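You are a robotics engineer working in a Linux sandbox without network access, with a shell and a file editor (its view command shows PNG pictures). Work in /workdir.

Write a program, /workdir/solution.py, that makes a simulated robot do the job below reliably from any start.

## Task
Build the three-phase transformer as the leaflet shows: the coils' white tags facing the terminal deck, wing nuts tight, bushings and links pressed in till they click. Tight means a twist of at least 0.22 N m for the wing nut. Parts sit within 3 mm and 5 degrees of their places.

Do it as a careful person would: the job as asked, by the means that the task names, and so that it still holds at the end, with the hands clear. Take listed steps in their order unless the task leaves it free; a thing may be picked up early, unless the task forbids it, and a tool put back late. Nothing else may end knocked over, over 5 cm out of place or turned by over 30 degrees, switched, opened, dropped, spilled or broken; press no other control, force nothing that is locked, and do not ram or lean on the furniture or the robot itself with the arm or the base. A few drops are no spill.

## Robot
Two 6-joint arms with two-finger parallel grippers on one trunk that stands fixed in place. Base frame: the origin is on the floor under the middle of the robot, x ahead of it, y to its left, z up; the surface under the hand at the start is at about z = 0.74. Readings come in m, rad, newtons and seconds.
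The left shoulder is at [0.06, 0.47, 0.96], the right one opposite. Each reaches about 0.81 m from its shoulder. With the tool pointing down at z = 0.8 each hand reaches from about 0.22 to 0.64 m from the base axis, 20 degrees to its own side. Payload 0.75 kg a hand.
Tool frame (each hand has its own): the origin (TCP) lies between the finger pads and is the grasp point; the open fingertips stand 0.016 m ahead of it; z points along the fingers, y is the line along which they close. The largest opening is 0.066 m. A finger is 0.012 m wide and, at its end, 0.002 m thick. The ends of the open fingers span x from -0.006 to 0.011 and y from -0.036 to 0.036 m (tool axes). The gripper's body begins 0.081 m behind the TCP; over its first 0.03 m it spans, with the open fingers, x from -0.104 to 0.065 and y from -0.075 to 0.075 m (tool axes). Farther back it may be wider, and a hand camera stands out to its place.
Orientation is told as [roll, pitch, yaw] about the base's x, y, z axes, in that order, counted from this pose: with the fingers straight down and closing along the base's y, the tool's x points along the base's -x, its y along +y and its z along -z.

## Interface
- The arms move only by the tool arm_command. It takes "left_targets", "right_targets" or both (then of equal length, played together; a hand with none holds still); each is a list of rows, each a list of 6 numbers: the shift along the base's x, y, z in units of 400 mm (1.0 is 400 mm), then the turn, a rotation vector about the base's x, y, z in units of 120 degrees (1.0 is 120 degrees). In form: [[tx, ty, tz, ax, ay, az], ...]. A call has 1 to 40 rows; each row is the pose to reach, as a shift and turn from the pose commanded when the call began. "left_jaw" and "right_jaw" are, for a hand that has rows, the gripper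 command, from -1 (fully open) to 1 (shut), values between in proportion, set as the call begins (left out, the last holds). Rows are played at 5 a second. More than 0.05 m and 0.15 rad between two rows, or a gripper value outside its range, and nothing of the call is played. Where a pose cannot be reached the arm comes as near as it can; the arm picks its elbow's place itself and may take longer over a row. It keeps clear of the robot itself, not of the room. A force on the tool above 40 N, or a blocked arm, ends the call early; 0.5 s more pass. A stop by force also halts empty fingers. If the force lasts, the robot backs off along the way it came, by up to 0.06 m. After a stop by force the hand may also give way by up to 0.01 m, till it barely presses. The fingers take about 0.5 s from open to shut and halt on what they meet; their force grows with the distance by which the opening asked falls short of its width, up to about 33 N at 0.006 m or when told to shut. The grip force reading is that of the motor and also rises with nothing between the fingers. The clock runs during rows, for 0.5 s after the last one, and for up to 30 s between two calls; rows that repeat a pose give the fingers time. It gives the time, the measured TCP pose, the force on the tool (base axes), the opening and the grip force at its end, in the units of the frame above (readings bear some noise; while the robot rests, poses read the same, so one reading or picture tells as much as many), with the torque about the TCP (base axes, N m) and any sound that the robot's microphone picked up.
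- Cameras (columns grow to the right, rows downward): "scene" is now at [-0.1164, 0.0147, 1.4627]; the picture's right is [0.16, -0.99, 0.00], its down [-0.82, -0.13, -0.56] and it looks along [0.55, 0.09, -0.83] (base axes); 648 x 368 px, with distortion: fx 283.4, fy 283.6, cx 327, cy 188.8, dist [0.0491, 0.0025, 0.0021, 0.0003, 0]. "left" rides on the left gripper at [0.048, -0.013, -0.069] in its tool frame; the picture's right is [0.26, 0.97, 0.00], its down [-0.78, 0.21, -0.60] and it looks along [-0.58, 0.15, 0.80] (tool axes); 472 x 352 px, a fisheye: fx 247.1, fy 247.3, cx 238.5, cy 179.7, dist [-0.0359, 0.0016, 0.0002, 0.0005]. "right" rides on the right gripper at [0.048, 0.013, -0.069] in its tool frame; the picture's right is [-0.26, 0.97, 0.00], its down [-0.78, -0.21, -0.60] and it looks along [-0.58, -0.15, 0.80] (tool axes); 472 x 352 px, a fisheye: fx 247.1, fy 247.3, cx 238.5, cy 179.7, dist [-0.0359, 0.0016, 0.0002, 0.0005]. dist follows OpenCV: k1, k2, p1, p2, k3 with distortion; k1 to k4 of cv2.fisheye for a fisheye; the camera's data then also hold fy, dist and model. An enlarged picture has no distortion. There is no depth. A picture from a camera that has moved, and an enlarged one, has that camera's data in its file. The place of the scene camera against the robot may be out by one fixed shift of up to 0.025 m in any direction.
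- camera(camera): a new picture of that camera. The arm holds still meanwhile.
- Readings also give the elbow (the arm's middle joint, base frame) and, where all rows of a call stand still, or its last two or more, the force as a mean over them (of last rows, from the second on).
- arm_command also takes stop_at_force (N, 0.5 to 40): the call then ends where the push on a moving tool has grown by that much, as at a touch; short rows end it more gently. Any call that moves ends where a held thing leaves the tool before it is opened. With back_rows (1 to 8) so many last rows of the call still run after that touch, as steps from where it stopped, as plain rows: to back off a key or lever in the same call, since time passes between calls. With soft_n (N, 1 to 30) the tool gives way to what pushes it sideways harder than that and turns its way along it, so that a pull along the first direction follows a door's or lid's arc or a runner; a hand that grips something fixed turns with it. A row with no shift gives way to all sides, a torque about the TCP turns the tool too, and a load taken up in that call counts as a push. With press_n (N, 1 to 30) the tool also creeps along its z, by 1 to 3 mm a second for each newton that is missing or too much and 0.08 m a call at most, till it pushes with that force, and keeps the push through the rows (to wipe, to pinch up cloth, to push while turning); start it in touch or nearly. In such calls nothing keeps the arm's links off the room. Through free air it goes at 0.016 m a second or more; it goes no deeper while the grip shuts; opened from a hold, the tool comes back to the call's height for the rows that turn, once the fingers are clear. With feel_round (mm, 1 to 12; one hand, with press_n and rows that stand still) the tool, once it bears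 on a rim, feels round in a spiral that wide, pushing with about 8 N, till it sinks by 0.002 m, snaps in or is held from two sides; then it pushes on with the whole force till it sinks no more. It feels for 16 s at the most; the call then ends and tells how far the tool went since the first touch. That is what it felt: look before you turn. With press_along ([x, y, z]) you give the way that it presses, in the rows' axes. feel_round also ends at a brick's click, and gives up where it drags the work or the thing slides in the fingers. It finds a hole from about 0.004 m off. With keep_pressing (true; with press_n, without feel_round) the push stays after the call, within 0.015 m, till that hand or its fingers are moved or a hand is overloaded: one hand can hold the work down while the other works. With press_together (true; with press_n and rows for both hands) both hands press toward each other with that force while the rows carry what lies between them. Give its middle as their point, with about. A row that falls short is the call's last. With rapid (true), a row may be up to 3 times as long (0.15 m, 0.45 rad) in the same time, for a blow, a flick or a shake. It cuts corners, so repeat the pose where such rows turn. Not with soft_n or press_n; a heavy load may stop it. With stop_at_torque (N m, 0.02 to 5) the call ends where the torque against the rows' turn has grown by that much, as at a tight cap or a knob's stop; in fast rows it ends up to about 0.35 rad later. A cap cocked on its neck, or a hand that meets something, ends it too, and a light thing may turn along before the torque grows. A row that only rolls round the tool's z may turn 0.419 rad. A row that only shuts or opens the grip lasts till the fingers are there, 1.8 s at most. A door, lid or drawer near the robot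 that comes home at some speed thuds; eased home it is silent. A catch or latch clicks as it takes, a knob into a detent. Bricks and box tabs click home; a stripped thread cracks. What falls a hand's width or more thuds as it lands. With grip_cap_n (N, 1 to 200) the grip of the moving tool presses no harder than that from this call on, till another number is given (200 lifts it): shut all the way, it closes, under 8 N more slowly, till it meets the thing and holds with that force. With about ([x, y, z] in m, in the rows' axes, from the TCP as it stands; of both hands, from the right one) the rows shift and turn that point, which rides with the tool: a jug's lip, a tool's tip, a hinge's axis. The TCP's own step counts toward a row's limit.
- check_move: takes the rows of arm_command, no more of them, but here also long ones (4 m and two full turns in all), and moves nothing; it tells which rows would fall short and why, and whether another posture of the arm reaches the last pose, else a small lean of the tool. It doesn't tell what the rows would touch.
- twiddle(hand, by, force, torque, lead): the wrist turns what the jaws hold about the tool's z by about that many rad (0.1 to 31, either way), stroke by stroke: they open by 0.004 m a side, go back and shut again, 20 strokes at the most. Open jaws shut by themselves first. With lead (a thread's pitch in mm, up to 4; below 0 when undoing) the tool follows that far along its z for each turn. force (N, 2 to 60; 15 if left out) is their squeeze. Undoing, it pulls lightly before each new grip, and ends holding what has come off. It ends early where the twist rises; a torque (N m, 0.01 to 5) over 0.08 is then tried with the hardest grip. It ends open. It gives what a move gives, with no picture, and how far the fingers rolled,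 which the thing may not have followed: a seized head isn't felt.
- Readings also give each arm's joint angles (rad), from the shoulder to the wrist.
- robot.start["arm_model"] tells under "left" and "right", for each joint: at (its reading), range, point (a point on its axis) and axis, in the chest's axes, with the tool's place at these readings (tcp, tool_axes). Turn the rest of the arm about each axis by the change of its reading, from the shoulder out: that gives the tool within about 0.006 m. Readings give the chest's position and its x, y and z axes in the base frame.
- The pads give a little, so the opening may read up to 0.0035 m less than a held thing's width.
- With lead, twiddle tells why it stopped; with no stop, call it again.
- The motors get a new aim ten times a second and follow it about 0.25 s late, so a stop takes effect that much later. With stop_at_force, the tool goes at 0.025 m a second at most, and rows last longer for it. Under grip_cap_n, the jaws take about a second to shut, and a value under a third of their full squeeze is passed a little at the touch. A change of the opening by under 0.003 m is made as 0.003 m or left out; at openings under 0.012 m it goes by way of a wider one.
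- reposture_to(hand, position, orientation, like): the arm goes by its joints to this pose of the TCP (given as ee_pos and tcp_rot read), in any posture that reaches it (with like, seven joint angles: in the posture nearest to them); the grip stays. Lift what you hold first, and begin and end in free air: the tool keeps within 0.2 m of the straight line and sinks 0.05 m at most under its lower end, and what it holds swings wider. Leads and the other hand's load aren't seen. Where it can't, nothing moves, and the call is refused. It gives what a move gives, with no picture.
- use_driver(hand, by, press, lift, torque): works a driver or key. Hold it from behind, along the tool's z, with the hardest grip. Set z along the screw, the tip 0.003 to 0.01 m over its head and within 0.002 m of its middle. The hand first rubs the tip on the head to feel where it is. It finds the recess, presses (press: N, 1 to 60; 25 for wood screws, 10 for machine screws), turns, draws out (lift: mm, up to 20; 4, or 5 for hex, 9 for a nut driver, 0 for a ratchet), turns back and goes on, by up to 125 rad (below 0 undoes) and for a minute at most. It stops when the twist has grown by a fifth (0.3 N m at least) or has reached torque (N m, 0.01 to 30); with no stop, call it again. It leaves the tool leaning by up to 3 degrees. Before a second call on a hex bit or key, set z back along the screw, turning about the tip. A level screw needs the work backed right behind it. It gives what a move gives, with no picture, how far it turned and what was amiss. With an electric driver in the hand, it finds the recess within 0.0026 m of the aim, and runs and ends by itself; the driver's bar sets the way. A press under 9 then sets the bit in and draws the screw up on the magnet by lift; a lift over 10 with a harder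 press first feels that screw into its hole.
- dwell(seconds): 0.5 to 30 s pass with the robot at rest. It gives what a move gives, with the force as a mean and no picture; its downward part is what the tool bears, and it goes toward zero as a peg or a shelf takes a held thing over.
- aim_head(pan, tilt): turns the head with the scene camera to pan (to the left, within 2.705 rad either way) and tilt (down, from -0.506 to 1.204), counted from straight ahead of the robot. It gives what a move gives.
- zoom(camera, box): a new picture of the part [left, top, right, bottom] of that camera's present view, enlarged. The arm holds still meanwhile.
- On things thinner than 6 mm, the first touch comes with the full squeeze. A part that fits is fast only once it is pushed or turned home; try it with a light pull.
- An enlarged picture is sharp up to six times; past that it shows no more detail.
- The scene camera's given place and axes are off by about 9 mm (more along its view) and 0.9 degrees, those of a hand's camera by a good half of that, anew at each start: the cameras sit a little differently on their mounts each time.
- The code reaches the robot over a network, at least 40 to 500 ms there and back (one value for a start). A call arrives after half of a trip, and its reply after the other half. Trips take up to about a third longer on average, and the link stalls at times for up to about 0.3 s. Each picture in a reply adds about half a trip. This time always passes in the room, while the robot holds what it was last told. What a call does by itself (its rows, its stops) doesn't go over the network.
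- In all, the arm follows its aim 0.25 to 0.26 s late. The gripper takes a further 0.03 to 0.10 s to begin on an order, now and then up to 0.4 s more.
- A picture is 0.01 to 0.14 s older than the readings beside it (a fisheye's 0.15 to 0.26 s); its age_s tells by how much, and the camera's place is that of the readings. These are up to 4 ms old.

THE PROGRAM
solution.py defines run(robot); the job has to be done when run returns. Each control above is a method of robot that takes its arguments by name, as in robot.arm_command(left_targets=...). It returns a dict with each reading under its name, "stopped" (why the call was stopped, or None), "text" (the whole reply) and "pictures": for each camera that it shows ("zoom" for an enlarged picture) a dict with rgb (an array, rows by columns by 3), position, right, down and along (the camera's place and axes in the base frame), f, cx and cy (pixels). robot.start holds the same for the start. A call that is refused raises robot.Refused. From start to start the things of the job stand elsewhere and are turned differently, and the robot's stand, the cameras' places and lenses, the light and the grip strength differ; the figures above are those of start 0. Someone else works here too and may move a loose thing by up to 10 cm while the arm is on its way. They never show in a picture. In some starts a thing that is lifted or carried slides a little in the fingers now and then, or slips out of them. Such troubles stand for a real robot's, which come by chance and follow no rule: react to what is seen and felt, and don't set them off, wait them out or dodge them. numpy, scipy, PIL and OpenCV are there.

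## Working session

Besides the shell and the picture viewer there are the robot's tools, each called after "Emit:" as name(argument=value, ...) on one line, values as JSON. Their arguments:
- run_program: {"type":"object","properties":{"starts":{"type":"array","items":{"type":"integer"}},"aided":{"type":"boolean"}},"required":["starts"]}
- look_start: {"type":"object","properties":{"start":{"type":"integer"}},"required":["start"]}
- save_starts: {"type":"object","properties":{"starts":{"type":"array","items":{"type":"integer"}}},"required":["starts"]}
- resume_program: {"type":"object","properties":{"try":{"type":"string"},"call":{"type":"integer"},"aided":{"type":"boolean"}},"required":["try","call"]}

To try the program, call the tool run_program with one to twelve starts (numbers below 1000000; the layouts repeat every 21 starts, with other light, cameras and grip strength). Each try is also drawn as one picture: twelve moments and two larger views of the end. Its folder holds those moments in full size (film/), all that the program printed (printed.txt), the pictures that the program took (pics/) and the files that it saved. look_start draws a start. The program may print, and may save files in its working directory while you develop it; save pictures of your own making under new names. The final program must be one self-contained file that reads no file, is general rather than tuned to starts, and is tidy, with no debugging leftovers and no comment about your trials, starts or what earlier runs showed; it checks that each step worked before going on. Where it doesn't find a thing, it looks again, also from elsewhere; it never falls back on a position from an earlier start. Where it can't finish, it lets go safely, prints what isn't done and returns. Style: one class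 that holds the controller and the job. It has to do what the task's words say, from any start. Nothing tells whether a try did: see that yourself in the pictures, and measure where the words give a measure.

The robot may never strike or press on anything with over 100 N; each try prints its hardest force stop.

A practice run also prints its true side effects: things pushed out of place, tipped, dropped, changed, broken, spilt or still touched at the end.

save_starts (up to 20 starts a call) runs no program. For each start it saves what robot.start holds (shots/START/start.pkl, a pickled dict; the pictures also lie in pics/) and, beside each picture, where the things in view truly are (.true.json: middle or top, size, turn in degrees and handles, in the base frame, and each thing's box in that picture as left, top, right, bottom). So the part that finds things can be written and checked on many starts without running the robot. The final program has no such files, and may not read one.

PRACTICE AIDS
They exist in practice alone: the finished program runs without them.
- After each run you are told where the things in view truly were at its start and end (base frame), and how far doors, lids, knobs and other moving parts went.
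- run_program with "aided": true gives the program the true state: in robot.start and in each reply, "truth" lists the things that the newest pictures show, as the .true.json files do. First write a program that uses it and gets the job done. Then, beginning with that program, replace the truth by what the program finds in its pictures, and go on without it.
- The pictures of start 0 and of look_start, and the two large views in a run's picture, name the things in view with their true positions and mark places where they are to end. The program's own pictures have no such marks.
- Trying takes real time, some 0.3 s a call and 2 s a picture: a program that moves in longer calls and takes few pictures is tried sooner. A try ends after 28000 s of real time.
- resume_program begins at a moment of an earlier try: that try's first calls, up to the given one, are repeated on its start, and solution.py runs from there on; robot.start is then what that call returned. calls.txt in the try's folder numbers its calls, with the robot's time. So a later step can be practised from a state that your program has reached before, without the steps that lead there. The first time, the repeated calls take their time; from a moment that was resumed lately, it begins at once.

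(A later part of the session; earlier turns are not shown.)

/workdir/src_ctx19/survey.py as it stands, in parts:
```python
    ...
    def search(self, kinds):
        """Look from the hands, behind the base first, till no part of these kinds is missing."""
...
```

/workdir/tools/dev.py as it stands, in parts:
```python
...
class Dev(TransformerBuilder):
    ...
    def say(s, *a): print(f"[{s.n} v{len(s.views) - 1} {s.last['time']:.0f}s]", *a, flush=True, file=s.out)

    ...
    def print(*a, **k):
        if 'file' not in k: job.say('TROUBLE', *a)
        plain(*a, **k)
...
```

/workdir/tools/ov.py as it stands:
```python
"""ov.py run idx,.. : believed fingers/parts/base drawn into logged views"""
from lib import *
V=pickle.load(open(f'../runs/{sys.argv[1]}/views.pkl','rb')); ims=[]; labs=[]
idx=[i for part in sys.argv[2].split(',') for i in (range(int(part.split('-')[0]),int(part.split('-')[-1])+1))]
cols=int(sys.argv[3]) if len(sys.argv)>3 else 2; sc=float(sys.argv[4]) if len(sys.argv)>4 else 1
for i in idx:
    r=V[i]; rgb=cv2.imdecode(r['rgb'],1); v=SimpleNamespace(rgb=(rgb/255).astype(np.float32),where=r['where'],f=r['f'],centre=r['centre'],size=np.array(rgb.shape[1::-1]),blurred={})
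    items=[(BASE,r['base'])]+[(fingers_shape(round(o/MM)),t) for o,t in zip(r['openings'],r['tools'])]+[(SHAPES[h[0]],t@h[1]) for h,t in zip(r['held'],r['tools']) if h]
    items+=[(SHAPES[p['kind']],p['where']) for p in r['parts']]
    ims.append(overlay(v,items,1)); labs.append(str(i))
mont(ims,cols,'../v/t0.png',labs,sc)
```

```bash
cd /workdir/tools && sed -n 478,500p ../runs/046_start127/calls.txt | cut -c1-220; python3 ov.py 046_start127 152,153,155,156 2 1.3
```

```text
478 989.1 s zoom
479 989.3 s zoom
480 991.0 s arm_command
481 991.1 s zoom
482 991.4 s zoom
483 992.1 s zoom
484 993.6 s arm_command
485 994.6 s arm_command
486 996.4 s arm_command
487 998.3 s arm_command
488 999.4 s arm_command
489 999.5 s zoom
490 999.8 s zoom
491 1003.0 s arm_command
492 1005.7 s arm_command
493 1008.4 s arm_command
494 1011.1 s arm_command
495 1012.2 s arm_command
496 1013.5 s arm_command
497 1015.7 s arm_command
498 1021.4 s arm_command
499 1021.6 s zoom
500 1022.3 s zoom
```

View /workdir/v/t0.png

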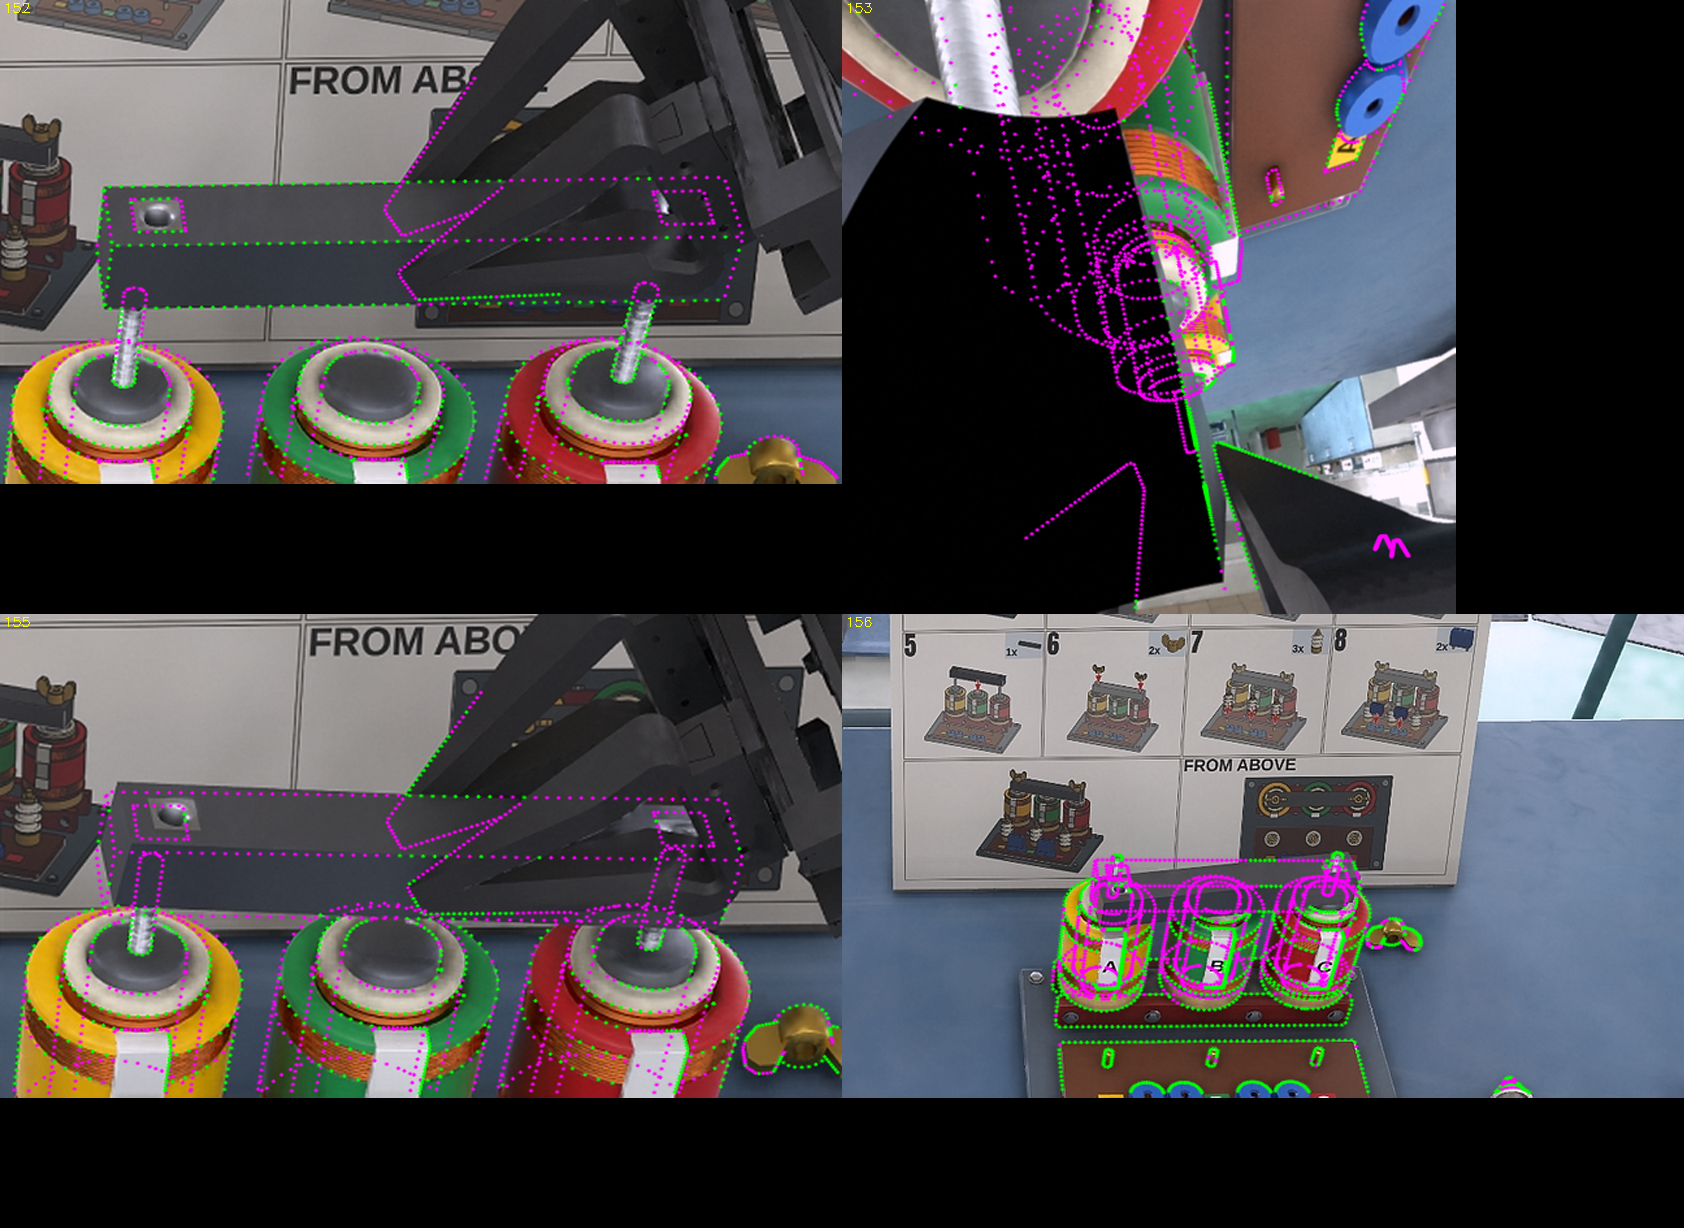

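```bash
cd /workdir && sed -n 55,75p src/models.py; grep -n "" runs/046_start127/say.txt | awk -F'[][ ]' '1' | grep -n "\[4[89][0-9] " | cut -c1-200 | head -40; cat tools/dev.py | head -120
```

```text
def link_shape():
    pin = [(1.1, -8.0), (1.9, -6.4), (1.9, 0)]
    return shape(box((-18, 18), (-7.1, 7.1), (0, 26.2), "blue", 1.0, step=2),
                 *[lathe([(r, z, "brass") for r, z in [(0, -8.3)] + pin], (x, 0), 0.8, [(0, pin)]) for x in (-12, 12)])


def yoke_shape():
    return shape(box((-81, 81), (-12, 12), (0, 21), "grey", sharp=True),
                 *[box((x - 6.5, x + 6.5), (-6.5, 6.5), (20.9, 21.1), "white", step=2) for x in (-PITCH, PITCH)])


def rest_shape():
    return shape(box((-52, 52), (-23, 23), (0, 4.5), "tan"),
                 *[box((x - 9, x + 9), (-14, 14), (4.5, 22), "tan", step=6) for x in (-27, 27)])


def finger_pieces(opening):
    tip = [(-2.5, 0, 16), (7.5, 0, 16), (-2.5, 1.67, 16), (7.5, 1.67, 16)]
    waist = [(-15.2, 3.44, -20), (17.5, 3.44, -20), (-15.2, 18, -20), (14.4, 18, -20)]
    root = [(x, y, z) for x, z in ((-26, -50), (24, -40), (-26, -81), (22, -81)) for y in (7, 31)]
297:297:[480 v150 991s]      glide True err [ 0.2 -0.7 -0.1] [-6.  1. -1.] F [-7. -1. -5.] w 23.6
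298:298:[482 v152 991s]    load True 0.79 6 [ 3.8 -4.7  1.6] [3.2 2.9 1.8]
299:299:[483 v153 991s]    seat 0.67/101 [-0.3  0.4 -1. ] [-0.4  0.   0. ]
300:300:[484 v153 994s]      glide True err [-0.8 -1.3 -1.2] [-5. -3. -1.] F [-6. -1. -6.] w 23.6
301:301:[485 v153 995s]      glide True err [ 0.2 -0.6 -0.4] [ 0. -0.  3.] F [-7. -1. -5.] w 23.6
302:302:[486 v153 996s]      glide True err [-0.7  0.3  1.8] [ 9. -1.  4.] F [-1. -1. -2.] w 23.6
303:303:[487 v153 998s]      glide True err [ 0.8 -0.1 19.1] [35. -2.  1.] F [-12.  -9.  15.] w 23.6
304:304:[490 v155 999s]    load True 0.78 6 [ 0.5  0.4 -1.7] [ 0.1 -2.3 -0.6]
305:305:[495 v155 1012s]      glide True err [ 0.2  0.4 -1.3] [ 0. -1. 11.] F [-8. -3. -4.] w 23.9
306:306:[497 v155 1016s]      glide True err [1.1 0.8 0.9] [  0.   2. -10.] F [ 6.  0. -1.] w 38.7
307:307:[499 v156 1021s] INSPECT yoke False 0.42 [0. 0. 0.] [0. 0. 0.] []
308:308:[499 v156 1021s] TROUBLE yoke: the part does not sit right


# ================================================================ DEV ONLY
import pickle, time, os
np.set_printoptions(suppress=True, linewidth=200, precision=2)


_refine = refine


def refine(views, body, *a, **k):
    r = _refine(views, body, *a, **k)
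    for v in views:
        if hasattr(v, 'fits') and len(v.fits) < 80:
            v.fits.append(([n for n, b in SHAPES.items() if b is body] + ['base' if body is BASE else 'x'])[0:1] + [r.where, r.score, r.support])
    return r


class Dev(TransformerBuilder):
    def __init__(s, robot):
        s.out = open('say.txt', 'w'); s.n = 0; s.log = []; s.views = []; s.last = robot.start; s.t0 = time.time()
        if 'left_ee_pos' in robot.start: super().__init__(robot)
        else: s.robot, s.troubles, s.last = robot, (RuntimeError, robot.Refused), dict(time=0)

    def call(s, name, **k):
        r = super().call(name, **k); s.n += 1
        if 'left_ee_pos' in r: s.last = r
        if 'truth' in r: s.truth = r['truth']
        extra = [l for l in r['text'].split('\n') if not l.startswith(('left', 'right', 'time', 'chest', 'head', 'stops so far')) and name not in ('zoom', 'camera')]
        if extra or r.get('stopped'): s.say('   robot:', name, extra, r.get('stopped') or '')
        s.log.append(dict(n=s.n, name=name, args=k, motors=[a.motors for a in s.arms], reply={a: b for a, b in r.items() if a not in ('pictures', 'text', 'truth')}))
        return r

    def say(s, *a): print(f"[{s.n} v{len(s.views) - 1} {s.last['time']:.0f}s]", *a, flush=True, file=s.out)

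    def glide(s, arm, goal, *a, **k):
        ok = super().glide(arm, goal, *a, **k); m = offset(s.tool(arm), goal, goal[:3, 3]) * 1000
        s.say('     glide', ok, 'err', m[:3].round(1), m[3:].round(), 'F', arm.force.round(), 'w', round(arm.opening * 1000, 1)); return ok

    def travel(s, *a, **k):
        ok = super().travel(*a, **k)
        if not ok: s.say('  travel failed')
        return ok

    def sight_part(s, arm, part, *a):
        r = super().sight_part(arm, part, *a); m = offset(r.where, part.where, middle_of(part))
        s.say('   part', part.kind, f'{r.score:.2f}/{r.count}', (m[:3] * 1000).round(1), np.degrees(m[3:]).round(1)); return r

    def sight_load(s, arm, *a):
        g = arm.grip; ok = super().sight_load(arm, *a); m = offset(arm.grip, g, apply(g, SHAPES[arm.held.kind].middle))
        s.say('   load', ok, round(max(f[2] for f in s.views[-1]['fits']), 2), len(s.views[-1]['fits']), (m[:3] * 1000).round(1), np.degrees(m[3:]).round(1)); return ok

    def sight_seat(s, arm, place):
        b = super().sight_seat(arm, place); f = s.views[-1]['fits'][-1]; m = offset(f[1], s.base, apply(s.base @ place.where, (0, 0, place.mouth)))
        s.say('   seat', f'{f[2]:.2f}/{f[3]:.0f}', (m[:3] * 1000).round(1), np.degrees(m[3:]).round(1)); return b

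    def press(s, arm, goal, forces, *a, **k):
        s.say('    press from', round(s.height(arm, goal) * 1000, 1)); s.ref = goal
        w = super().press(arm, goal, forces, *a, **k); s.say('    press', w, 'to', round(s.height(arm, goal) * 1000, 1)); return w

    def follow(s, arm, path, press=0.0, **k):
        r = super().follow(arm, path, press=press, **k)
        if getattr(s, 'raking', None):
            goal = chain(arm.hand, path[-1])[0]; tip = apply(goal @ arm.grip, RAKE_TIP); m = offset(s.tool(arm), goal, tip) * 1000
            s.say('       rake', (apply(inverse(s.base), tip) * 1000).round(), 'err', m[:3].round(1), m[3:].round(), 'F', arm.force.round(), 'w', round(arm.opening * 1000, 1))
            if len(path) in (2, 3) and s.n % 2: s.peek(tip, 0.08); s.hand_view(arm, tip + 0.05 * CUBE)
        if press > 0.9 and k.get('rest') or len(path) == 3 and k.get('rest') == 0 and k.get('touching') and hasattr(s, 'ref') and s.n % 4 == 0:
            m = offset(s.tool(arm), s.ref, s.ref[:3, 3]) * 1000; s.say('       push', press, m[:3].round(1), m[3:].round(), 'F', arm.force.round(), 'w', round(arm.opening * 1000, 1))
        return r

    def rake(s, m):
        s.checkpoint(); s.say('  RAKE', m.part.kind, f'{m.cost:.1f}', (middle_of(m.part) * 1000).round(), desc(m.take), desc(m.take @ m.hold), (m.stroke * 1000).round()); s.raking = m
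        try: super().rake(m)
        finally: s.raking = None

    def lower(s, arm):
        s.say('TROUBLE lower'); super().lower(arm)

    def put_away(s, arm):
        s.say('  put away, strength', round(arm.strength, 1)); super().put_away(arm)

    def carry_out(s, m, place=None):
        s.checkpoint()
        if m.stroke is not None:
            s.say('MOVE', m.part.kind, m.arm.hand, 'slide', m.way, f'{m.cost:.1f}', (middle_of(m.part) * 1000).round(), desc(m.take), (m.stroke * 1000).round(), f'w{m.width*1000:.0f}'); s.ref = m.take
            return super().carry_out(m, place)
        s.say('MOVE', m.part.kind, m.arm.hand, 'rough' if m.grip is None else f'seat d{m.release.gap*1000:.0f} L{m.release.lean}' if m.release else 'relay', f'{m.cost:.1f}', (middle_of(m.part) * 1000).round(), desc(m.take), desc(m.put), (m.end[:3, 3] * 1000).round(), f'w{m.width*1000:.0f} a{m.aside*1000:.0f} M{strain(solve_arm(m.arm.hand, m.take), WEIGHTS.get(m.part.kind, 0)):.1f}/{m.arm.strength:.1f}')
        return super().carry_out(m, place)

    def set_jaws(s, arm, opening):
        super().set_jaws(arm, opening)
        if opening == 0: s.say('     shut w', round(arm.opening * 1000, 1), 'g', s.last[arm.hand + '_gripper_force'], 'T', arm.torque)

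    def best_stroke(s, *a):
        s.checkpoint('nut on'); r = super().best_stroke(*a); s.say('   sweep', r[0].hand, round(np.degrees(r[1][0] - r[1][-1])), [desc(r[2][i]) for i in (0, len(r[2]) // 2, -1)]); return r

    def sight_nut(s, arm, nut, pivot):
        ok = super().sight_nut(arm, nut, pivot); s.say('    nut', ok, round(max(f[2] for f in s.views[-1]['fits']), 2), 'yaw', round(np.degrees(np.arctan2(nut.where[1, 0], nut.where[0, 0]))) % 180, 'z', round((nut.where[2, 3] - 0.873) * 1000, 1), s.true_of('nut', middle_of(nut))); return ok

    def stroke(s, arm, tools, pivot, low, wanted):
        n = s.n; s.twists = []; r = super().stroke(arm, tools, pivot, low, wanted)
        s.say('    stroke', len(tools) * 6 - 6, 'tight', r[0] > wanted - 0.03, 'twists', np.array(list(dict.fromkeys(np.round(s.twists, 2)))), 'calls', s.n - n, 'dz', round(s.height(arm, tools[0]) * 1000, 1)); return r

    def twist(s, *a):
        t = super().twist(*a); s.twists.append(t); return t

    def true_of(s, kind, near):
        T = [t for t in getattr(s, 'truth', []) if dict(green='green outer', yellow='yellow outer', red='red outer').get(kind, kind) in t['name'] and np.linalg.norm(np.array(t['centre']) - near) < 0.03]
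        return [('TRUE', [round(c * 1000) for c in t['centre']], t['yaw'], t.get('tilt')) for t in T]

    def inspect(s, place, part=None):
        ok = super().inspect(place, part); home = s.base @ place.where; p = [p for p in s.parts if p.perch is place]
        m = offset(p[-1].where, home, middle_of(p[-1])) if p else np.zeros(6)
        s.say('INSPECT', place.kind, ok, round(max(f[2] for f in s.views[-1]['fits']), 2), (m[:3] * 1000).round(1), np.degrees(m[3:]).round(1), s.true_of(place.kind, apply(home, SHAPES[place.kind].middle))); return ok

    def look_round(s, arm, part):
        s.say('TROUBLE look round', part.kind); super().look_round(arm, part)

    def survey(s):
        super().survey(); s.say('SURVEY missing', [k for k in KIT if s.missing(k)])
```

```bash
cd /workdir && grep -n "threaded\|perch" src/*.py | cut -c1-190; sed -n 1,200p src/planning.py
```

```text
src/finding.py:178:    if kind == "yoke" and not part.perch:
src/finding.py:185:    if found.score > 0.55 or part.perch:
src/grips.py:94:    """A part's place on the base and the height of what it is threaded over (mm).
src/handling.py:139:        if not self.threaded(part):
src/handling.py:141:        part.perch = None
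src/job.py:22:        self.parts.append(SimpleNamespace(kind=kind, where=found.where, perch=place,
src/job.py:43:                part.where, part.perch = self.tool(arm) @ arm.grip, place
src/job.py:45:                part.perch = None
src/job.py:46:        part.perch = place
src/job.py:56:            if arm.held and self.threaded(arm.held):
src/job.py:70:        if place and (self.perched(place) or self.missing(place.kind)):
src/job.py:71:            self.inspect(place, *self.perched(place))
src/job.py:85:                if place.kind == "nut" and any(map(self.threaded, self.perched(place))):
src/job.py:86:                    self.run_down(*self.perched(place), place)
src/job.py:94:                require(self.inspect(place, *self.perched(place)), "the part does not sit right")
src/planning.py:20:    def threaded(self, part):
src/planning.py:22:        if part.perch is None:
src/planning.py:24:        error = inverse(self.base @ part.perch.where) @ part.where
src/planning.py:25:        return error[2, 3] < part.perch.mouth - 0.002 and (part.kind not in COILS or error[0, 0] > 0.85)
src/planning.py:29:        if part.perch is None:
src/planning.py:31:        return max((self.base @ part.perch.where - part.where)[2, 3] + part.perch.rise, 0) + HOVER
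src/planning.py:98:        start = self.station(part.kind, part.where, 0.001 if self.threaded(part) else self.lift_for(part))
src/planning.py:100:        if self.threaded(part) or direct and direct.cost < 2 * RELAY_COST:
src/planning.py:265:        movable = [p.where for p in self.loose() if p.kind != "rest" and p.perch is None]
src/planning.py:277:        if part.perch or lift and lift.cost < 3 and not heavy:
src/planning.py:294:        others = [p for p in self.loose() if p is not part and p.kind != "rest" and p.perch is None]
src/planning.py:307:            part.where = part.where if part.perch else settled(part.kind, part.where)
src/planning.py:312:        parts = self.perched(place) or self.loose(place.kind)
src/planning.py:314:        moves = moves or [move for move in (self.plan_shift(part) for part in parts if not self.threaded(part)) if move]
src/survey.py:44:    def perched(self, place):
src/survey.py:45:        return [part for part in self.loose() if part.perch is place]
src/survey.py:64:                        self.parts.append(SimpleNamespace(kind=kind, where=fit.where, perch=None, seat=None))
src/survey.py:74:        for part in self.perched(None):
    # ------------------------------------------------------------ planning

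    def open_seats(self, kinds=KIT):
        return [place for place in self.seats if place.kind in kinds and not any(p.seat is place for p in self.parts)]

    def station(self, kind, where, rise=LIFT, copies=None, release=None):
        """What every grip of each arm costs with such a part at this pose and raised by so much; reach alone, as yet."""
        tools = where @ (KIT[kind].copies if copies is None else copies)[:, None] @ grips_of(kind).tools
        costs = np.array([awkwardness(hand, tools) + awkwardness(hand, pose(rise * Z) @ tools) for hand in SIDE]) / 2
        burdens = np.array([burden(arm, kind, tools) for arm in self.arms])
        costs += 0.3 * burdens if release or rise < HOVER else np.where(burdens < LIFTABLE, burdens, np.inf)
        costs = np.where(tools[..., 2, 2] < -0.2, costs + (release.cost if release else 0), np.inf)
        return SimpleNamespace(where=where, rise=rise, release=release, tools=tools, costs=costs, least=costs.min(1),
                               checked=set())

    def seat_stations(self, place):
        return [self.station(place.kind, pose(way.gap * Z) @ self.base @ way.where, place.rise + HOVER - way.gap,
                             place.copies, way) for way in place.releases]

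    def threaded(self, part):
        """Whether the part is on its limb, stud or pin already, and turned about right."""
        if part.perch is None:
            return False
        error = inverse(self.base @ part.perch.where) @ part.where
        return error[2, 3] < part.perch.mouth - 0.002 and (part.kind not in COILS or error[0, 0] > 0.85)

    def lift_for(self, part):
        """How far the part has to rise before it can be moved on."""
        if part.perch is None:
            return LIFT
        return max((self.base @ part.perch.where - part.where)[2, 3] + part.perch.rise, 0) + HOVER

    def crowding(self, arm, things, tool, width, rise=LIFT):
        """The cost of how near the hand comes to things as it closes in, lets go or lifts there."""
        least = 0.007
        stops = [(tool @ pose(-back * Z), min(width + 0.008, WIDEST)) for back in (0, 0.02, STAND_OFF)]
        stops += [(pose(height * Z) @ tool, width) for height in np.linspace(0, rise, int(rise / 0.025) + 2)[1:]]
        for stop, opening in stops:
            least, above = self.room(arm, solve_arm(arm.hand, stop), opening, things, least)
            if least < 0 or above < -0.0005 or np.isinf(awkwardness(arm.hand, stop, 0.05)):
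                return np.inf
        return 2.5 * (1 - least / 0.007) ** 2

    def cheapest(self, part, ways):
        """The first move of the cheapest of these chains of stations, or None."""
        grips, things = grips_of(part.kind), self.things(part)
        extra = grips.costs + self.doubts[part.kind]
        while True:
            legs = [[a.least + b.least + extra for a, b in zip(way, way[1:])] for way in ways]
            totals = [sum(leg.min() + RELAY_COST for leg in way) for way in legs]
            ways = [way for way, total in zip(ways, totals) if total < np.inf]
            if not ways:
                return None
            legs = [leg for leg, total in zip(legs, totals) if total < np.inf]
            best = int(np.argmin([total for total in totals if total < np.inf]))
            chosen, settled = [], True
            for i, leg in enumerate(legs[best]):
                side, grip = np.unravel_index(np.argmin(leg), leg.shape)
                for place in ways[best][i:i + 2]:
                    copy = np.argmin(place.costs[side, :, grip])
                    arm, tool, width = self.arms[side], place.tools[copy, grip], grips.widths[grip]
                    chosen.append((arm, tool, grip))
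                    if (side, copy, grip) not in place.checked:
                        place.checked.add((side, copy, grip))
                        place.costs[side, copy, grip] += self.crowding(arm, things, tool, width, place.rise)
                        place.least[side, grip], settled = place.costs[side, :, grip].min(), False
            if settled:
                (arm, take, grip), end = chosen[0], ways[best][1]
                return SimpleNamespace(cost=min(totals), part=part, arm=arm, take=take, put=chosen[1][1], grip=grip,
                                       width=grips.widths[grip], aside=0.0, end=end.where, release=end.release, stroke=None)

    def table_room(self, part, ends, things):
        """How far the part would lie from these things and from the table's edge, at each of many poses."""
        free = self.top.copy()
        for body, where in things:
            cv2.fillConvexPoly(free, cv2.convexHull(cells_of(apply(where, body.corners))[:, ::-1]), 0)
        cells = cells_of(skin_of(part.kind, 0.012) @ np.swapaxes(ends[..., :3, :3], -1, -2) + ends[..., None, :3, 3])
        return cv2.distanceTransform(free, cv2.DIST_L2, 3)[cells[..., 0], cells[..., 1]].min(-1) * CELL

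    def landings(self, part, lie, yaws, effort=lambda ends: 0.0):
        """Some poses, unlike each other, in which the part has room to lie this way on the table, and their costs."""
        grid = np.array(list(product(np.arange(0.28, 0.57, 0.02), np.arange(-0.56, 0.57, 0.02), yaws)))
        centred = pose(-apply(lie, SHAPES[part.kind].middle) * [1, 1, 0]) @ grounded(part.kind, lie)
        ends = pose(grid * [1, 1, 0], spin(2, grid[:, 2])) @ centred
        room = self.table_room(part, ends, self.things(part) + self.reserved + self.shunned)
        costs = 25 * np.maximum(0.07 - room, 0) + np.abs(grid[:, :2] - (0.4, 0)).sum(1) + effort(ends)
        costs[(room < 0.012) | (np.linalg.norm(grid[:, :2] - middle_of(part)[:2], axis=1) < 0.04)] = np.inf
        found = []
        while len(found) < min(6 * len(yaws), 72) and costs.min() < np.inf:
            best = np.argmin(costs)
            found.append((costs[best], ends[best]))
            apart = grid - grid[best]
            costs[(np.linalg.norm(apart[:, :2], axis=1) < 0.1) & (np.abs(wrap(apart[:, 2])) < 0.4)] = np.inf
        return found

    def plan(self, part, goals):
        """How to bring the part to one of these stations or, by way of the table, nearer; None if there is no way."""
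        start = self.station(part.kind, part.where, 0.001 if self.threaded(part) else self.lift_for(part))
        direct = self.cheapest(part, [(start, goal) for goal in goals])
        if self.threaded(part) or direct and direct.cost < 2 * RELAY_COST:
            return direct
        relays, upended = [], part.kind in COILS and part.where[2, 2] < -0.5
        for up in [-X] if upended else KIT[part.kind].ups:
            if upended or up[2] > 0.9 or ((part.where @ KIT[part.kind].copies)[:, 2, :3] @ up).max() > 0.9:
                yaws = np.arange(0, 2 * np.pi / (len(KIT[part.kind].copies) if up[2] > 0.9 else 1) - 0.01, np.pi / 6)
                relays += [self.station(part.kind, end) for _, end in self.landings(part, resting(part.kind, up, Z, 0.0), yaws)]
        if upended:
            return self.cheapest(part, list(product([start], relays)))
        return self.cheapest(part, [(start, goal) for goal in goals] + list(product([start], relays, goals)))

    def rough_offers(self, arm, part, by_wall, towed=False):
        """Many tool poses of any slant that pinch the part, or a hollow part's wall: cost, pose and width of each.

        A part that is only to be towed may be pinched far from its middle.
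        """
        top, count, tools = apply(part.where, SHAPES[part.kind].corners)[:, 2].max(), 40000, np.zeros((0, 4, 4))
        for _ in range(25):
            yaw, roll, tilt = self.random.uniform((-np.pi, -0.6, -1.3), (np.pi, 0.6, 1.3), (count, 3)).T
            axes = spin(2, yaw) @ spin(0, roll) @ spin(1, tilt) @ DOWN
            pads = middle_of(part) + self.random.uniform(-0.012, 0.012, (count, 3))
            pads += part.where[:3, 2] * self.random.uniform(-0.024, 0.024, (count, 1)) * towed
            pads += axes[:, :, 1] * self.random.choice((-1, 1), (count, 1)) * by_wall * WALLS.get(part.kind, 0)
            pads[:, 2] = self.random.uniform(max(top - 0.02, TABLE + 0.003), top, count)
            drawn = pose(pads - axes @ (0.0025, 0, 0.01), axes)
            tools = np.concatenate([tools, drawn[np.isfinite(awkwardness(arm.hand, drawn))]])
            if len(tools) > 6000:
                break
        offers = []
        for batch in np.split(tools, np.arange(500, len(tools), 500)):
            batch, widths, costs = rough_pinches(batch, part, 0.014 if by_wall else 1, 0.3 if towed else WEIGHTS.get(part.kind, 0.5))
            costs += (awkwardness(arm.hand, batch) + awkwardness(arm.hand, pose(LIFT * Z) @ batch)) / 2 + by_wall
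            loads = burden(arm, part.kind, batch) * (not towed)
            costs += np.where(loads < (1 if part.kind == "yoke" else 2.5), 0.5 * loads, np.inf)
            offers += [offer for offer in zip(costs, batch, widths) if offer[0] < np.inf]
        return sorted(offers, key=lambda offer: offer[0])

    def rough_grip(self, part, things):
        """The best grip that can take the part from among these things, or None; closing may drag the part aside."""
        best, itself = SimpleNamespace(cost=np.inf), [(SHAPES[part.kind], part.where)]
        for by_wall, arm in product((False, True)[:1 + open_topped(part)], self.arms):
            offers = self.rough_offers(arm, part, by_wall) if best.cost > 3 * by_wall else []
            for (cost, tool, width), aside in product(offers, ASIDES):
                cost, tool, span = cost + 60 * abs(aside), tool @ pose(aside * Y), width + 2 * abs(aside)
                if cost >= best.cost or span > 0.0595:
                    continue
                touch = -min(self.room(arm, solve_arm(arm.hand, tool), min(span + 0.008, WIDEST), itself, 0.001))
                if touch < (0.0035 if by_wall else 0.0005):
                    cost += 500 * max(touch, 0) + self.crowding(arm, things, tool, span)
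                    if cost < best.cost:
                        best = SimpleNamespace(cost=cost, part=part, arm=arm, take=tool, grip=None, width=width,
                                               aside=aside, release=None, stroke=None)
        return best if best.cost < np.inf else None

    def choose_spot(self, move, lie):
        """Complete a move that ends on the table, with the part lying this way; None if there is no room.

        Where the shoulder cannot raise the part, the move is kept short and left to the other joints.
        """
        part, arm, things = move.part, move.arm, self.things(move.part)
        hold = inverse(part.where) @ move.take @ pose(-move.aside * Y)
        shoulder = solve_arm(arm.hand, move.take)[1] if burden(arm, part.kind, move.take) >= 1 else -np.inf

        def effort(ends):
            puts = ends @ hold
            costs = (awkwardness(arm.hand, puts) + awkwardness(arm.hand, pose(LIFT * Z) @ puts)) / 2
            costs += burden(arm, part.kind, puts) + 10 * np.abs(ends - part.where)[:, 1, 3] * np.isfinite(shoulder)
            return np.where(solve_arm(arm.hand, puts)[:, 1] > shoulder, costs, np.inf)

        goals = np.min([goal.least for goal in self.seat_stations(self.open_seats([part.kind])[0])], 0)
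        offers, least = [], np.inf
        for cost, end in self.landings(part, lie, np.arange(24) * np.pi / 12, effort):
            onward = self.station(part.kind, end).least
            offers.append((cost + min((onward + goals).min(), 2 * RELAY_COST + onward.min(), 4 * RELAY_COST), end))
        for cost, end in sorted(offers, key=lambda offer: offer[0]):
            if cost < least:
                cost += self.crowding(arm, things, pose(0.001 * Z) @ end @ hold, move.width)
                if cost < least:
                    least, move.end, move.put = cost, end, end @ hold
        return move if least < np.inf else None

    def pressing_offers(self, arm, part):
        """Many tool poses that set both fingertips on the part's flat top: cost, pose and opening of each."""
        body, middle, count = SHAPES[part.kind], middle_of(part), 60000
        corners = apply(part.where, body.corners)
        spots = self.random.uniform(corners.min(0), corners.max(0), (count, 3))
        spots[:, 2] = corners[:, 2].max()
        yaw, tilt, openings = self.random.uniform((-np.pi, -1.2, 0.004), (np.pi, 1.2, 0.045), (count, 3)).T
        axes = aimed(yaw, tilt)
        edges = np.where(tilt[:, None] > 0, (0.0075, 0, 0.016), (-0.0025, 0, 0.016))
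        tools = pose(spots + 0.002 * Z - np.einsum("nij,nj->ni", axes, edges), axes)
        costs = awkwardness(arm.hand, tools) + 40 * np.linalg.norm((spots - middle)[:, :2], axis=1) - 15 * openings
        costs += 8 * np.maximum(np.abs(tilt) - 0.7, 0) + 2
        good, margin = np.nonzero(np.isfinite(costs))[0], 0.007 if part.kind == "yoke" else 0.003
        for side, probe in product((-0.5, 0.5), (X, -X, Y, -Y)):
            tips = spots[good] + side * openings[good, None] * axes[good, :, 1] + margin * probe - 0.0015 * Z
            good = good[hidden(middle + 5 * Z, tips, body, part.where, 0.0)]
        return zip(costs[good], tools[good], openings[good])

    @staticmethod
    def hooking_offers(arm, part):
```

```bash
cd /workdir && cat > tools/s40.py <<'E'
import glob,re
for f in sorted(glob.glob('../runs/0[34][3-9]_start*/say.txt')):
    L=open(f).read().split('\n')
    for i,l in enumerate(L):
        if 'MOVE yoke' in l and 'seat' in l:
            j=i+1; out=[]
            while j<len(L) and 'INSPECT' not in L[j] and 'MOVE' not in L[j]:
                m=re.search(r'load (\w+) ([\d.]+) \d+ (\[.*?\]) (\[.*?\])',L[j])
                if m:
                    v=[float(x) for x in m[3][1:-1].split()]; w=[float(x) for x in m[4][1:-1].split()]
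                    out.append(f'L{v[0]:.0f},{v[1]:.0f},{v[2]:.0f}/{w[0]:.0f},{w[1]:.0f},{w[2]:.0f}')
                m=re.search(r'glide \w+ err \[(.*?)\]',L[j])
                if m and float(m[1].split()[2])>5: out.append('STUCK%.0f'%float(m[1].split()[2]))
                if 'TROUBLE' in L[j]: out.append('T')
                j+=1
            h=re.search(r'h-?\d+t-?\d+ (h-?\d+t-?\d+)',l)
            print(f.split('/')[2].replace('_start',':'), l.split('MOVE yoke ')[1][:1], h[1] if h else '', ' '.join(out)[:130], L[j].split('INSPECT yoke')[-1][:11] if j<len(L) and 'INSPECT' in L[j] else '')
E
cd tools && python3 s40.py | tail -50
```

```text
033:19 r  L-6,-1,2/-2,0,-1 L7,1,-2/2,-1,1 L-0,0,0/0,0,-0 STUCK6 STUCK7 L1,0,-0/-1,1,-0 STUCK8 L-0,-0,-0/1,0,0 STUCK7 L0,0,-0/0,0,0 STUCK6  True 0.8 [
033:20 r h90t45 L-1,-0,0/0,0,-0 L0,0,0/0,0,-0 L-0,-0,-0/0,0,0  True 0.79 
036:32 l h-90t55 L3,0,-1/-1,1,0 L-2,1,2/-0,-0,0 L-0,0,0/-0,0,-0  True 0.81 
036:35 r h90t55 L-1,0,1/-0,-0,0 L0,-0,-1/1,0,0 L-0,0,-0/-0,-0,0  True 0.76 
036:36 r h91t45 L-0,-0,-1/-1,0,1 L-0,-0,2/1,0,-1 L-0,0,-0/-0,0,0  True 0.75 
036:39 r h90t45 L-4,-2,0/0,0,-0 L3,1,1/0,0,0 L-0,-0,-0/-0,-0,0 STUCK7 L1,0,-1/0,1,-0  True 0.75 
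036:40 r  L-1,-1,1/5,-0,2 L2,1,1/-5,-0,-2 L0,0,0/-0,-0,-0 STUCK7 L-2,0,-1/0,-0,-0 STUCK5  True 0.77 
036:42 r h90t45 L0,-0,-2/-2,0,2 L1,0,-0/-0,0,-0 L0,-0,-0/-0,0,0  True 0.79 
038:103 r h90t55 L-0,1,-2/-2,0,1 L-2,-0,3/2,-0,-1 L0,-0,-0/0,0,0 STUCK9  True 0.78 
038:60 r  T  False 0.31
038:60 r h90t35 L2,2,-5/-0,0,0 L-3,-1,4/0,-0,-0 L0,-0,-0/0,0,0  True 0.75 
039:105 r h89t45 L-1,0,-1/-3,-0,3 L1,-0,-1/-0,-0,0 L-0,-0,0/-0,0,0 STUCK6 L-0,0,-0/0,1,-0  True 0.78 
039:106 r h89t55 L-2,-1,-0/0,0,1 L1,0,-1/0,0,-1 L-0,-0,0/-0,-0,0  True 0.74 
039:107 l h-90t45 L0,-0,-1/0,-0,0 L-1,0,2/-0,0,-0 L0,0,-0/0,0,-0  True 0.69 
039:108 r h90t55 L-3,-2,-0/-1,-1,-0 L1,1,-1/1,1,1 L0,0,0/-0,-0,-0  True 0.76 
039:110 r h91t55 T  False 0.29
039:110 r h91t45 L-2,-0,0/0,0,0 L2,0,2/0,0,-0 L0,-0,1/-0,-0,0 STUCK7 STUCK7 L-1,0,-1/0,-0,0 STUCK6 STUCK8  True 0.78 
039:112 r h89t55 L-1,-0,-2/-0,-0,0 L0,0,-0/0,-0,-0 L-0,0,-0/-0,-0,-0 STUCK8  True 0.77 
039:113 r h87t55 L0,-0,0/1,1,0 L-0,0,0/0,0,0 L-0,0,-0/-0,-0,-0  True 0.77 
039:114 r h76t47 L-1,-0,-1/-0,-0,0 L-0,0,-0/0,0,-0 L0,0,-0/-0,-0,-0  True 0.76 
039:115 r h90t45 L-1,0,0/-0,-0,0 L1,0,-1/0,0,-0 L-0,-0,0/0,-0,-0  True 0.8 [
039:116 l h-89t55 L1,0,2/0,0,0 L-1,1,2/-1,1,-1 L-0,0,-0/-1,0,0 STUCK22 T  False 0.37
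043:116 l h-89t55 T 
043:116 l h-89t55 L0,0,-6/1,0,-2 L-2,1,2/0,0,0 L-0,0,0/-0,0,-0 STUCK23 T STUCK52  False 0.81
043:116 l  L1,-0,0/1,-0,-0  True 0.76 
044:117 r h87t55 STUCK5 L0,-0,0/0,0,0 T L0,-0,0/1,0,-0 
044:117 l h-90t45 L1,0,-1/1,-0,-1 L-0,-0,0/0,0,1 L0,0,-0/-0,0,-0  True 0.71 
044:119 r h90t55 L1,1,1/-0,0,-0 L-0,-1,-1/0,0,-0 L0,-0,1/0,0,0  True 0.78 
044:120 r  L-0,1,-1/0,0,1 L3,-0,0/-0,-1,-1 L-0,-0,-0/1,0,0  True 0.74 
044:121 r h89t55 L-3,-2,-1/0,0,0 L3,2,0/0,0,-0 L-0,-0,0/-0,0,0  True 0.78 
044:122 r h90t45 L1,-1,-2/1,0,-0 L2,1,2/0,-0,-0 L-0,-0,0/-0,-0,0 STUCK5  True 0.81 
044:123 r h90t45 L-2,-2,-0/0,-0,0 L-0,2,-0/0,-0,-2 L-0,-0,0/0,0,1 STUCK8 L0,0,0/-0,-0,-0 STUCK8 L-0,-0,-0/0,1,0 STUCK8  True 0.8 [
044:124 r h89t45 L-0,0,-0/0,0,0 T L2,-0,-0/1,1,-0 
044:124 r h89t55 L3,1,2/-1,3,-1 L0,-6,-0/3,0,2 L0,0,-0/0,0,-0 L-2,3,-1/-2,0,-2 STUCK17 L1,0,-0/5,-0,4 STUCK8 STUCK16  True 0.79 
044:125 r h90t35 L-2,1,-0/1,0,-1 L1,-1,2/-1,-1,-0 L-0,-0,-0/-0,-0,0  True 0.76 
044:132 l h-90t55 L0,0,-1/0,0,0 L0,0,1/0,0,0 L0,0,1/-0,0,-0 STUCK6 STUCK6  True 0.8 [
044:137 l h-90t55  
044:137 l h-90t55 L-1,-1,-2/0,-2,1 L0,1,2/-1,1,-1 L0,1,0/-0,0,-0  True 0.8 [
046:126 r h89t45 L-2,0,1/0,0,-1 L-0,-0,-1/-0,-0,1 L0,-0,0/0,-0,-0  True 0.73 
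046:127 r h89t55 L-2,-0,-1/0,-1,-1 L-0,-0,1/0,0,0 L4,-5,2/3,3,2 STUCK19 L0,0,-2/0,-2,-1  False 0.42
046:128 l h-90t45 L-1,1,-2/1,-0,-0 L0,-1,-0/-0,0,0 L-0,0,-0/0,-0,-0  True 0.79 
046:129 r h90t55 L-1,-1,2/0,-0,0 L1,0,-1/0,0,0 L0,-0,0/-0,-0,0 STUCK6  True 0.73 
046:131 r h91t55 L-3,0,2/-0,0,-0 L1,-1,0/1,-0,0 L-0,0,0/-0,-0,-0  True 0.77 
046:133 r h89t55 L1,-1,-6/1,-0,0 L-0,-0,0/-0,0,0 L0,-0,0/0,0,0  True 0.8 [
046:134 l h-90t55 L-1,-0,-1/0,-1,0 L1,0,1/-1,1,-0 L0,0,-0/-0,0,-0 L-0,-1,-0/0,-3,-0 STUCK7  True 0.74 
046:135 r h76t47 L-0,-0,-1/-0,-0,0 L-1,0,1/0,-0,-0 L0,-0,0/0,0,-0  True 0.77 
046:136 r h90t45 L-2,-0,0/-1,-0,1 L1,0,-1/-0,0,-0 L0,-0,0/0,0,0  True 0.74 
046:138 r h87t55 STUCK6 L-1,0,0/-0,-0,0 L0,0,0/0,0,-0 L-0,0,-0/-0,-0,-0 STUCK9  True 0.8 [
046:139 r h87t55 STUCK5 L-1,-0,1/1,1,-0 L-1,0,1/0,-0,0 L-0,-0,0/-0,-0,0  True 0.79 
046:140 r h90t55 L2,1,-2/0,0,0 L-1,-0,-1/0,-0,0 L0,-0,-0/-0,-0,0  True 0.72 
```

```bash
cd /workdir && sed -n 88,125p src/grips.py; grep -n "def fit_part" -A22 src/finding.py; grep -n "def belief" -A10 src/*.py | head -14; grep -n "def blockers" -A16 src/*.py | cut -d- -f3-; grep -n "def scene_view" -A14 src/*.py | cut -d- -f3-; grep -n "def hand_view" -A26 src/*.py | cut -d- -f3-
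```

```text
    sound = (widths > 0.005) & (widths < widest) & (slope < 0.7) & (skew < 1.1) & (lever < 0.06)
    return (tools @ pose(np.outer(reaches[0] - reaches[1], Y) / 2), widths,
            np.where(sound, 2 * sum(slopes) + 2 * skew + 25 * lever, np.inf))


def seat(kind, x, y, z, entry, yaw=None, releases=((0, 0),)):
    """A part's place on the base and the height of what it is threaded over (mm).

    It may be let go in any of the listed ways: so many mm short of its place and leaning by so many degrees.
    """
    where = pose(np.array([x, y, z]) * MM, spin(2, yaw or 0.0))
    ways = [SimpleNamespace(where=nudged(where, np.radians([0, 0, 0, 0, -lean, 0]), apply(where, 0.003 * Z)),
                            gap=gap * MM, lean=lean, cost=0.06 * gap + 0.4 * lean + 3 * (lean > 0)) for gap, lean in releases]
    mouth = z + 64 if kind in COILS else LIMB_TOP if kind in ("ring", "inner") else entry
    return SimpleNamespace(kind=kind, where=where, rise=(entry - z) * MM, mouth=(mouth - z) * MM, releases=ways,
                           copies=np.array(ROUND) if yaw is None else KIT[kind].copies,
                           fast=kind not in ("nut", "bushing", "link"))


def seats_in_order():
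    limbs = [(0, LIMB_TOP), (PITCH, STUD_TOP), (-PITCH, STUD_TOP)]
    slides = [(gap, 0) for gap in (0, 15, 30, 45, 60)]
    return ([seat("ring", 0, y, LIMB_FOOT, top, None, slides) for y, top in limbs]
            + [seat("inner", 0, y, LIMB_FOOT + 11, top, None, slides[:4]) for y, top in limbs]
            + [seat(kind, 0, y, LIMB_FOOT + 11, top, np.pi, slides[:4]) for kind, (y, top) in zip(COILS, limbs)]
            + [seat("yoke", 0, 0, LIMB_TOP, STUD_TOP, np.pi / 2, [(0, 0), (19, 5), (22, 10), (24, 15), (25, 20)])]
            + [seat("nut", 0, y, LIMB_TOP + 21, STUD_TOP) for y in (PITCH, -PITCH)]
            + [seat("bushing", PIN_X, y, DECK, PIN_TOP) for y in (0, PITCH, -PITCH)]
            + [seat("link", SOCKET_X, y, SOCKET_TOP, SOCKET_TOP + 8.3, np.pi / 2) for y in (34, -34)])
148:def fit_part(views, kind, start, expected, prior, others, reaches):
149-    """Fit a part to the views; a turned part is not let spin, except that a coil follows its tag, also upside down."""
150-    body, axis, tag = SHAPES[kind], np.r_[0, 0, 0, expected[:3, 2]], 0.0
151-    fit = refine(views, body, start, expected, prior + np.outer(axis, axis) * 1e5 * (kind in TURNED), others, reaches)
152-    if kind in COILS:
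153-        spun, tag, rim = tag_turn(views[0], body, fit.where, others)
154-        other_spun, other_tag, _ = tag_turn(views[0], body, fit.where @ UPENDED, others)
155-        upended = other_tag > tag + 0.3 or rim > 0.95 and tag < 0.05
156-        spun, tag = (UPENDED @ other_spun, other_tag) if upended else (spun, tag)
157-        if upended or tag > 0.3:
158-            other = refine(views, body, fit.where @ spun, expected @ spun, prior + np.outer(axis, axis) * 1e3, others,
159-                           reaches[-4:])
160-            fit = other if other.score > fit.score - 0.04 else fit
161-    fit.kind, fit.tag = kind, tag
162-    return fit
163-
164-
165-def fit_near(view, kind, lies, radius, others):
166-    """The best fit to a close view of a part that is shifted by up to radius from one of these poses."""
167-    body, shifts = SHAPES[kind], [*pose(0.4 * radius * SIDES), pose()]
168-    level = [(refine([view], body, start, lie, belief((8, 8, 0.3), (0.1, 0.1, 15)), others, (24, 16, 12, 8, 6)), lie)
169-             for lie in lies for start in [slide(view, body, lie, radius, others)[0]] + [shift @ lie for shift in shifts]]
170-    reaches = (6, 4, 3, 3) if kind == "yoke" else (12, 8, 6, 4, 3)
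src/vision.py:150:def belief(shift, angle, axes=np.eye(3)):
src/vision.py-151-    """Information matrix of a pose known to so many mm and degrees along and about these axes."""
src/vision.py-152-    weights = np.r_[np.broadcast_to(np.multiply(shift, MM), 3), np.broadcast_to(np.radians(angle), 3)] ** -2.0
src/vision.py-153-    both = np.kron(np.eye(2), axes)
src/vision.py-154-    return both @ np.diag(weights) @ both.T
src/vision.py-155-
src/vision.py-156-
src/vision.py-157-def refine(views, body, start, expected, prior, others=(), reaches=(8, 6, 4, 3, 3)):
src/vision.py-158-    """Fit the body's pose to the edges in the views; prior tells how firmly the expected pose is held."""
src/vision.py-159-    where, pivot = start, apply(expected, body.middle)
src/vision.py-160-    result = SimpleNamespace(where=start, score=0.0, count=0, support=0.0, information=prior)
src/control.py:255:    def blockers(self, without=None):
        """What may hide an outline: the parts, the fingers and what they hold."""
        found = [(body, where, 0.001) for body, where in self.things(without)[len(self.fixtures):]]
        for arm in self.arms:
            found.append((fingers_shape(round(arm.opening / MM)), self.tool(arm), 0.001))
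            if arm.held and arm.held is not without:
                found.append((SHAPES[arm.held.kind], self.tool(arm) @ arm.grip, 0.002))
        return [entry for entry in found if entry[0] is not without]

    # ------------------------------------------------------------ calibration

    def calibrate_lens(self, arm, opening):
        """Find where the hand's camera truly sits, by the fingers in its picture."""
        self.follow(arm, [self.joints(arm)], rest=0)
        self.set_jaws(arm, opening)
        picture = self.call("zoom", camera=arm.hand, box=[118, 70, 358, 290])["pictures"]["zoom"]
        before = chain(arm.hand, arm.motors)[0]
src/control.py:239:    def scene_view(self, points):
        """An enlarged picture of these points from the head."""
        lens = self.lenses["scene"]
        box = frame_box(lens, self.scene_fix @ camera_pose(lens), points)
        picture = self.call("zoom", camera="scene", box=box.tolist())["pictures"]["zoom"]
        if "scene" not in self.gains:
            self.gains["scene"] = table_gains(picture["rgb"])
        return make_view(picture, self.scene_fix @ camera_pose(picture), self.gains["scene"])

    def hand_view(self, arm, points):
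        """An enlarged picture of these points from the hand."""
        box = frame_box(self.lenses[arm.hand], self.tool(arm) @ arm.lens, points)
        picture = self.call("zoom", camera=arm.hand, box=box.tolist())["pictures"]["zoom"]
        self.fit_motors(arm, camera_pose(picture) @ inverse(arm.mount), 0.02)
        return make_view(picture, self.tool(arm) @ arm.lens, self.gains[arm.hand])
src/control.py:248:    def hand_view(self, arm, points):
        """An enlarged picture of these points from the hand."""
        box = frame_box(self.lenses[arm.hand], self.tool(arm) @ arm.lens, points)
        picture = self.call("zoom", camera=arm.hand, box=box.tolist())["pictures"]["zoom"]
        self.fit_motors(arm, camera_pose(picture) @ inverse(arm.mount), 0.02)
        return make_view(picture, self.tool(arm) @ arm.lens, self.gains[arm.hand])

    def blockers(self, without=None):
        """What may hide an outline: the parts, the fingers and what they hold."""
        found = [(body, where, 0.001) for body, where in self.things(without)[len(self.fixtures):]]
        for arm in self.arms:
            found.append((fingers_shape(round(arm.opening / MM)), self.tool(arm), 0.001))
            if arm.held and arm.held is not without:
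                found.append((SHAPES[arm.held.kind], self.tool(arm) @ arm.grip, 0.002))
        return [entry for entry in found if entry[0] is not without]

    # ------------------------------------------------------------ calibration

    def calibrate_lens(self, arm, opening):
        """Find where the hand's camera truly sits, by the fingers in its picture."""
        self.follow(arm, [self.joints(arm)], rest=0)
        self.set_jaws(arm, opening)
        picture = self.call("zoom", camera=arm.hand, box=[118, 70, 358, 290])["pictures"]["zoom"]
        before = chain(arm.hand, arm.motors)[0]
        self.call("dwell", seconds=0.5)
        arm.mount = inverse(between(before, chain(arm.hand, arm.motors)[0], 0.5)) @ camera_pose(picture)
        self.gains[arm.hand] = table_gains(self.lenses[arm.hand]["rgb"])
```

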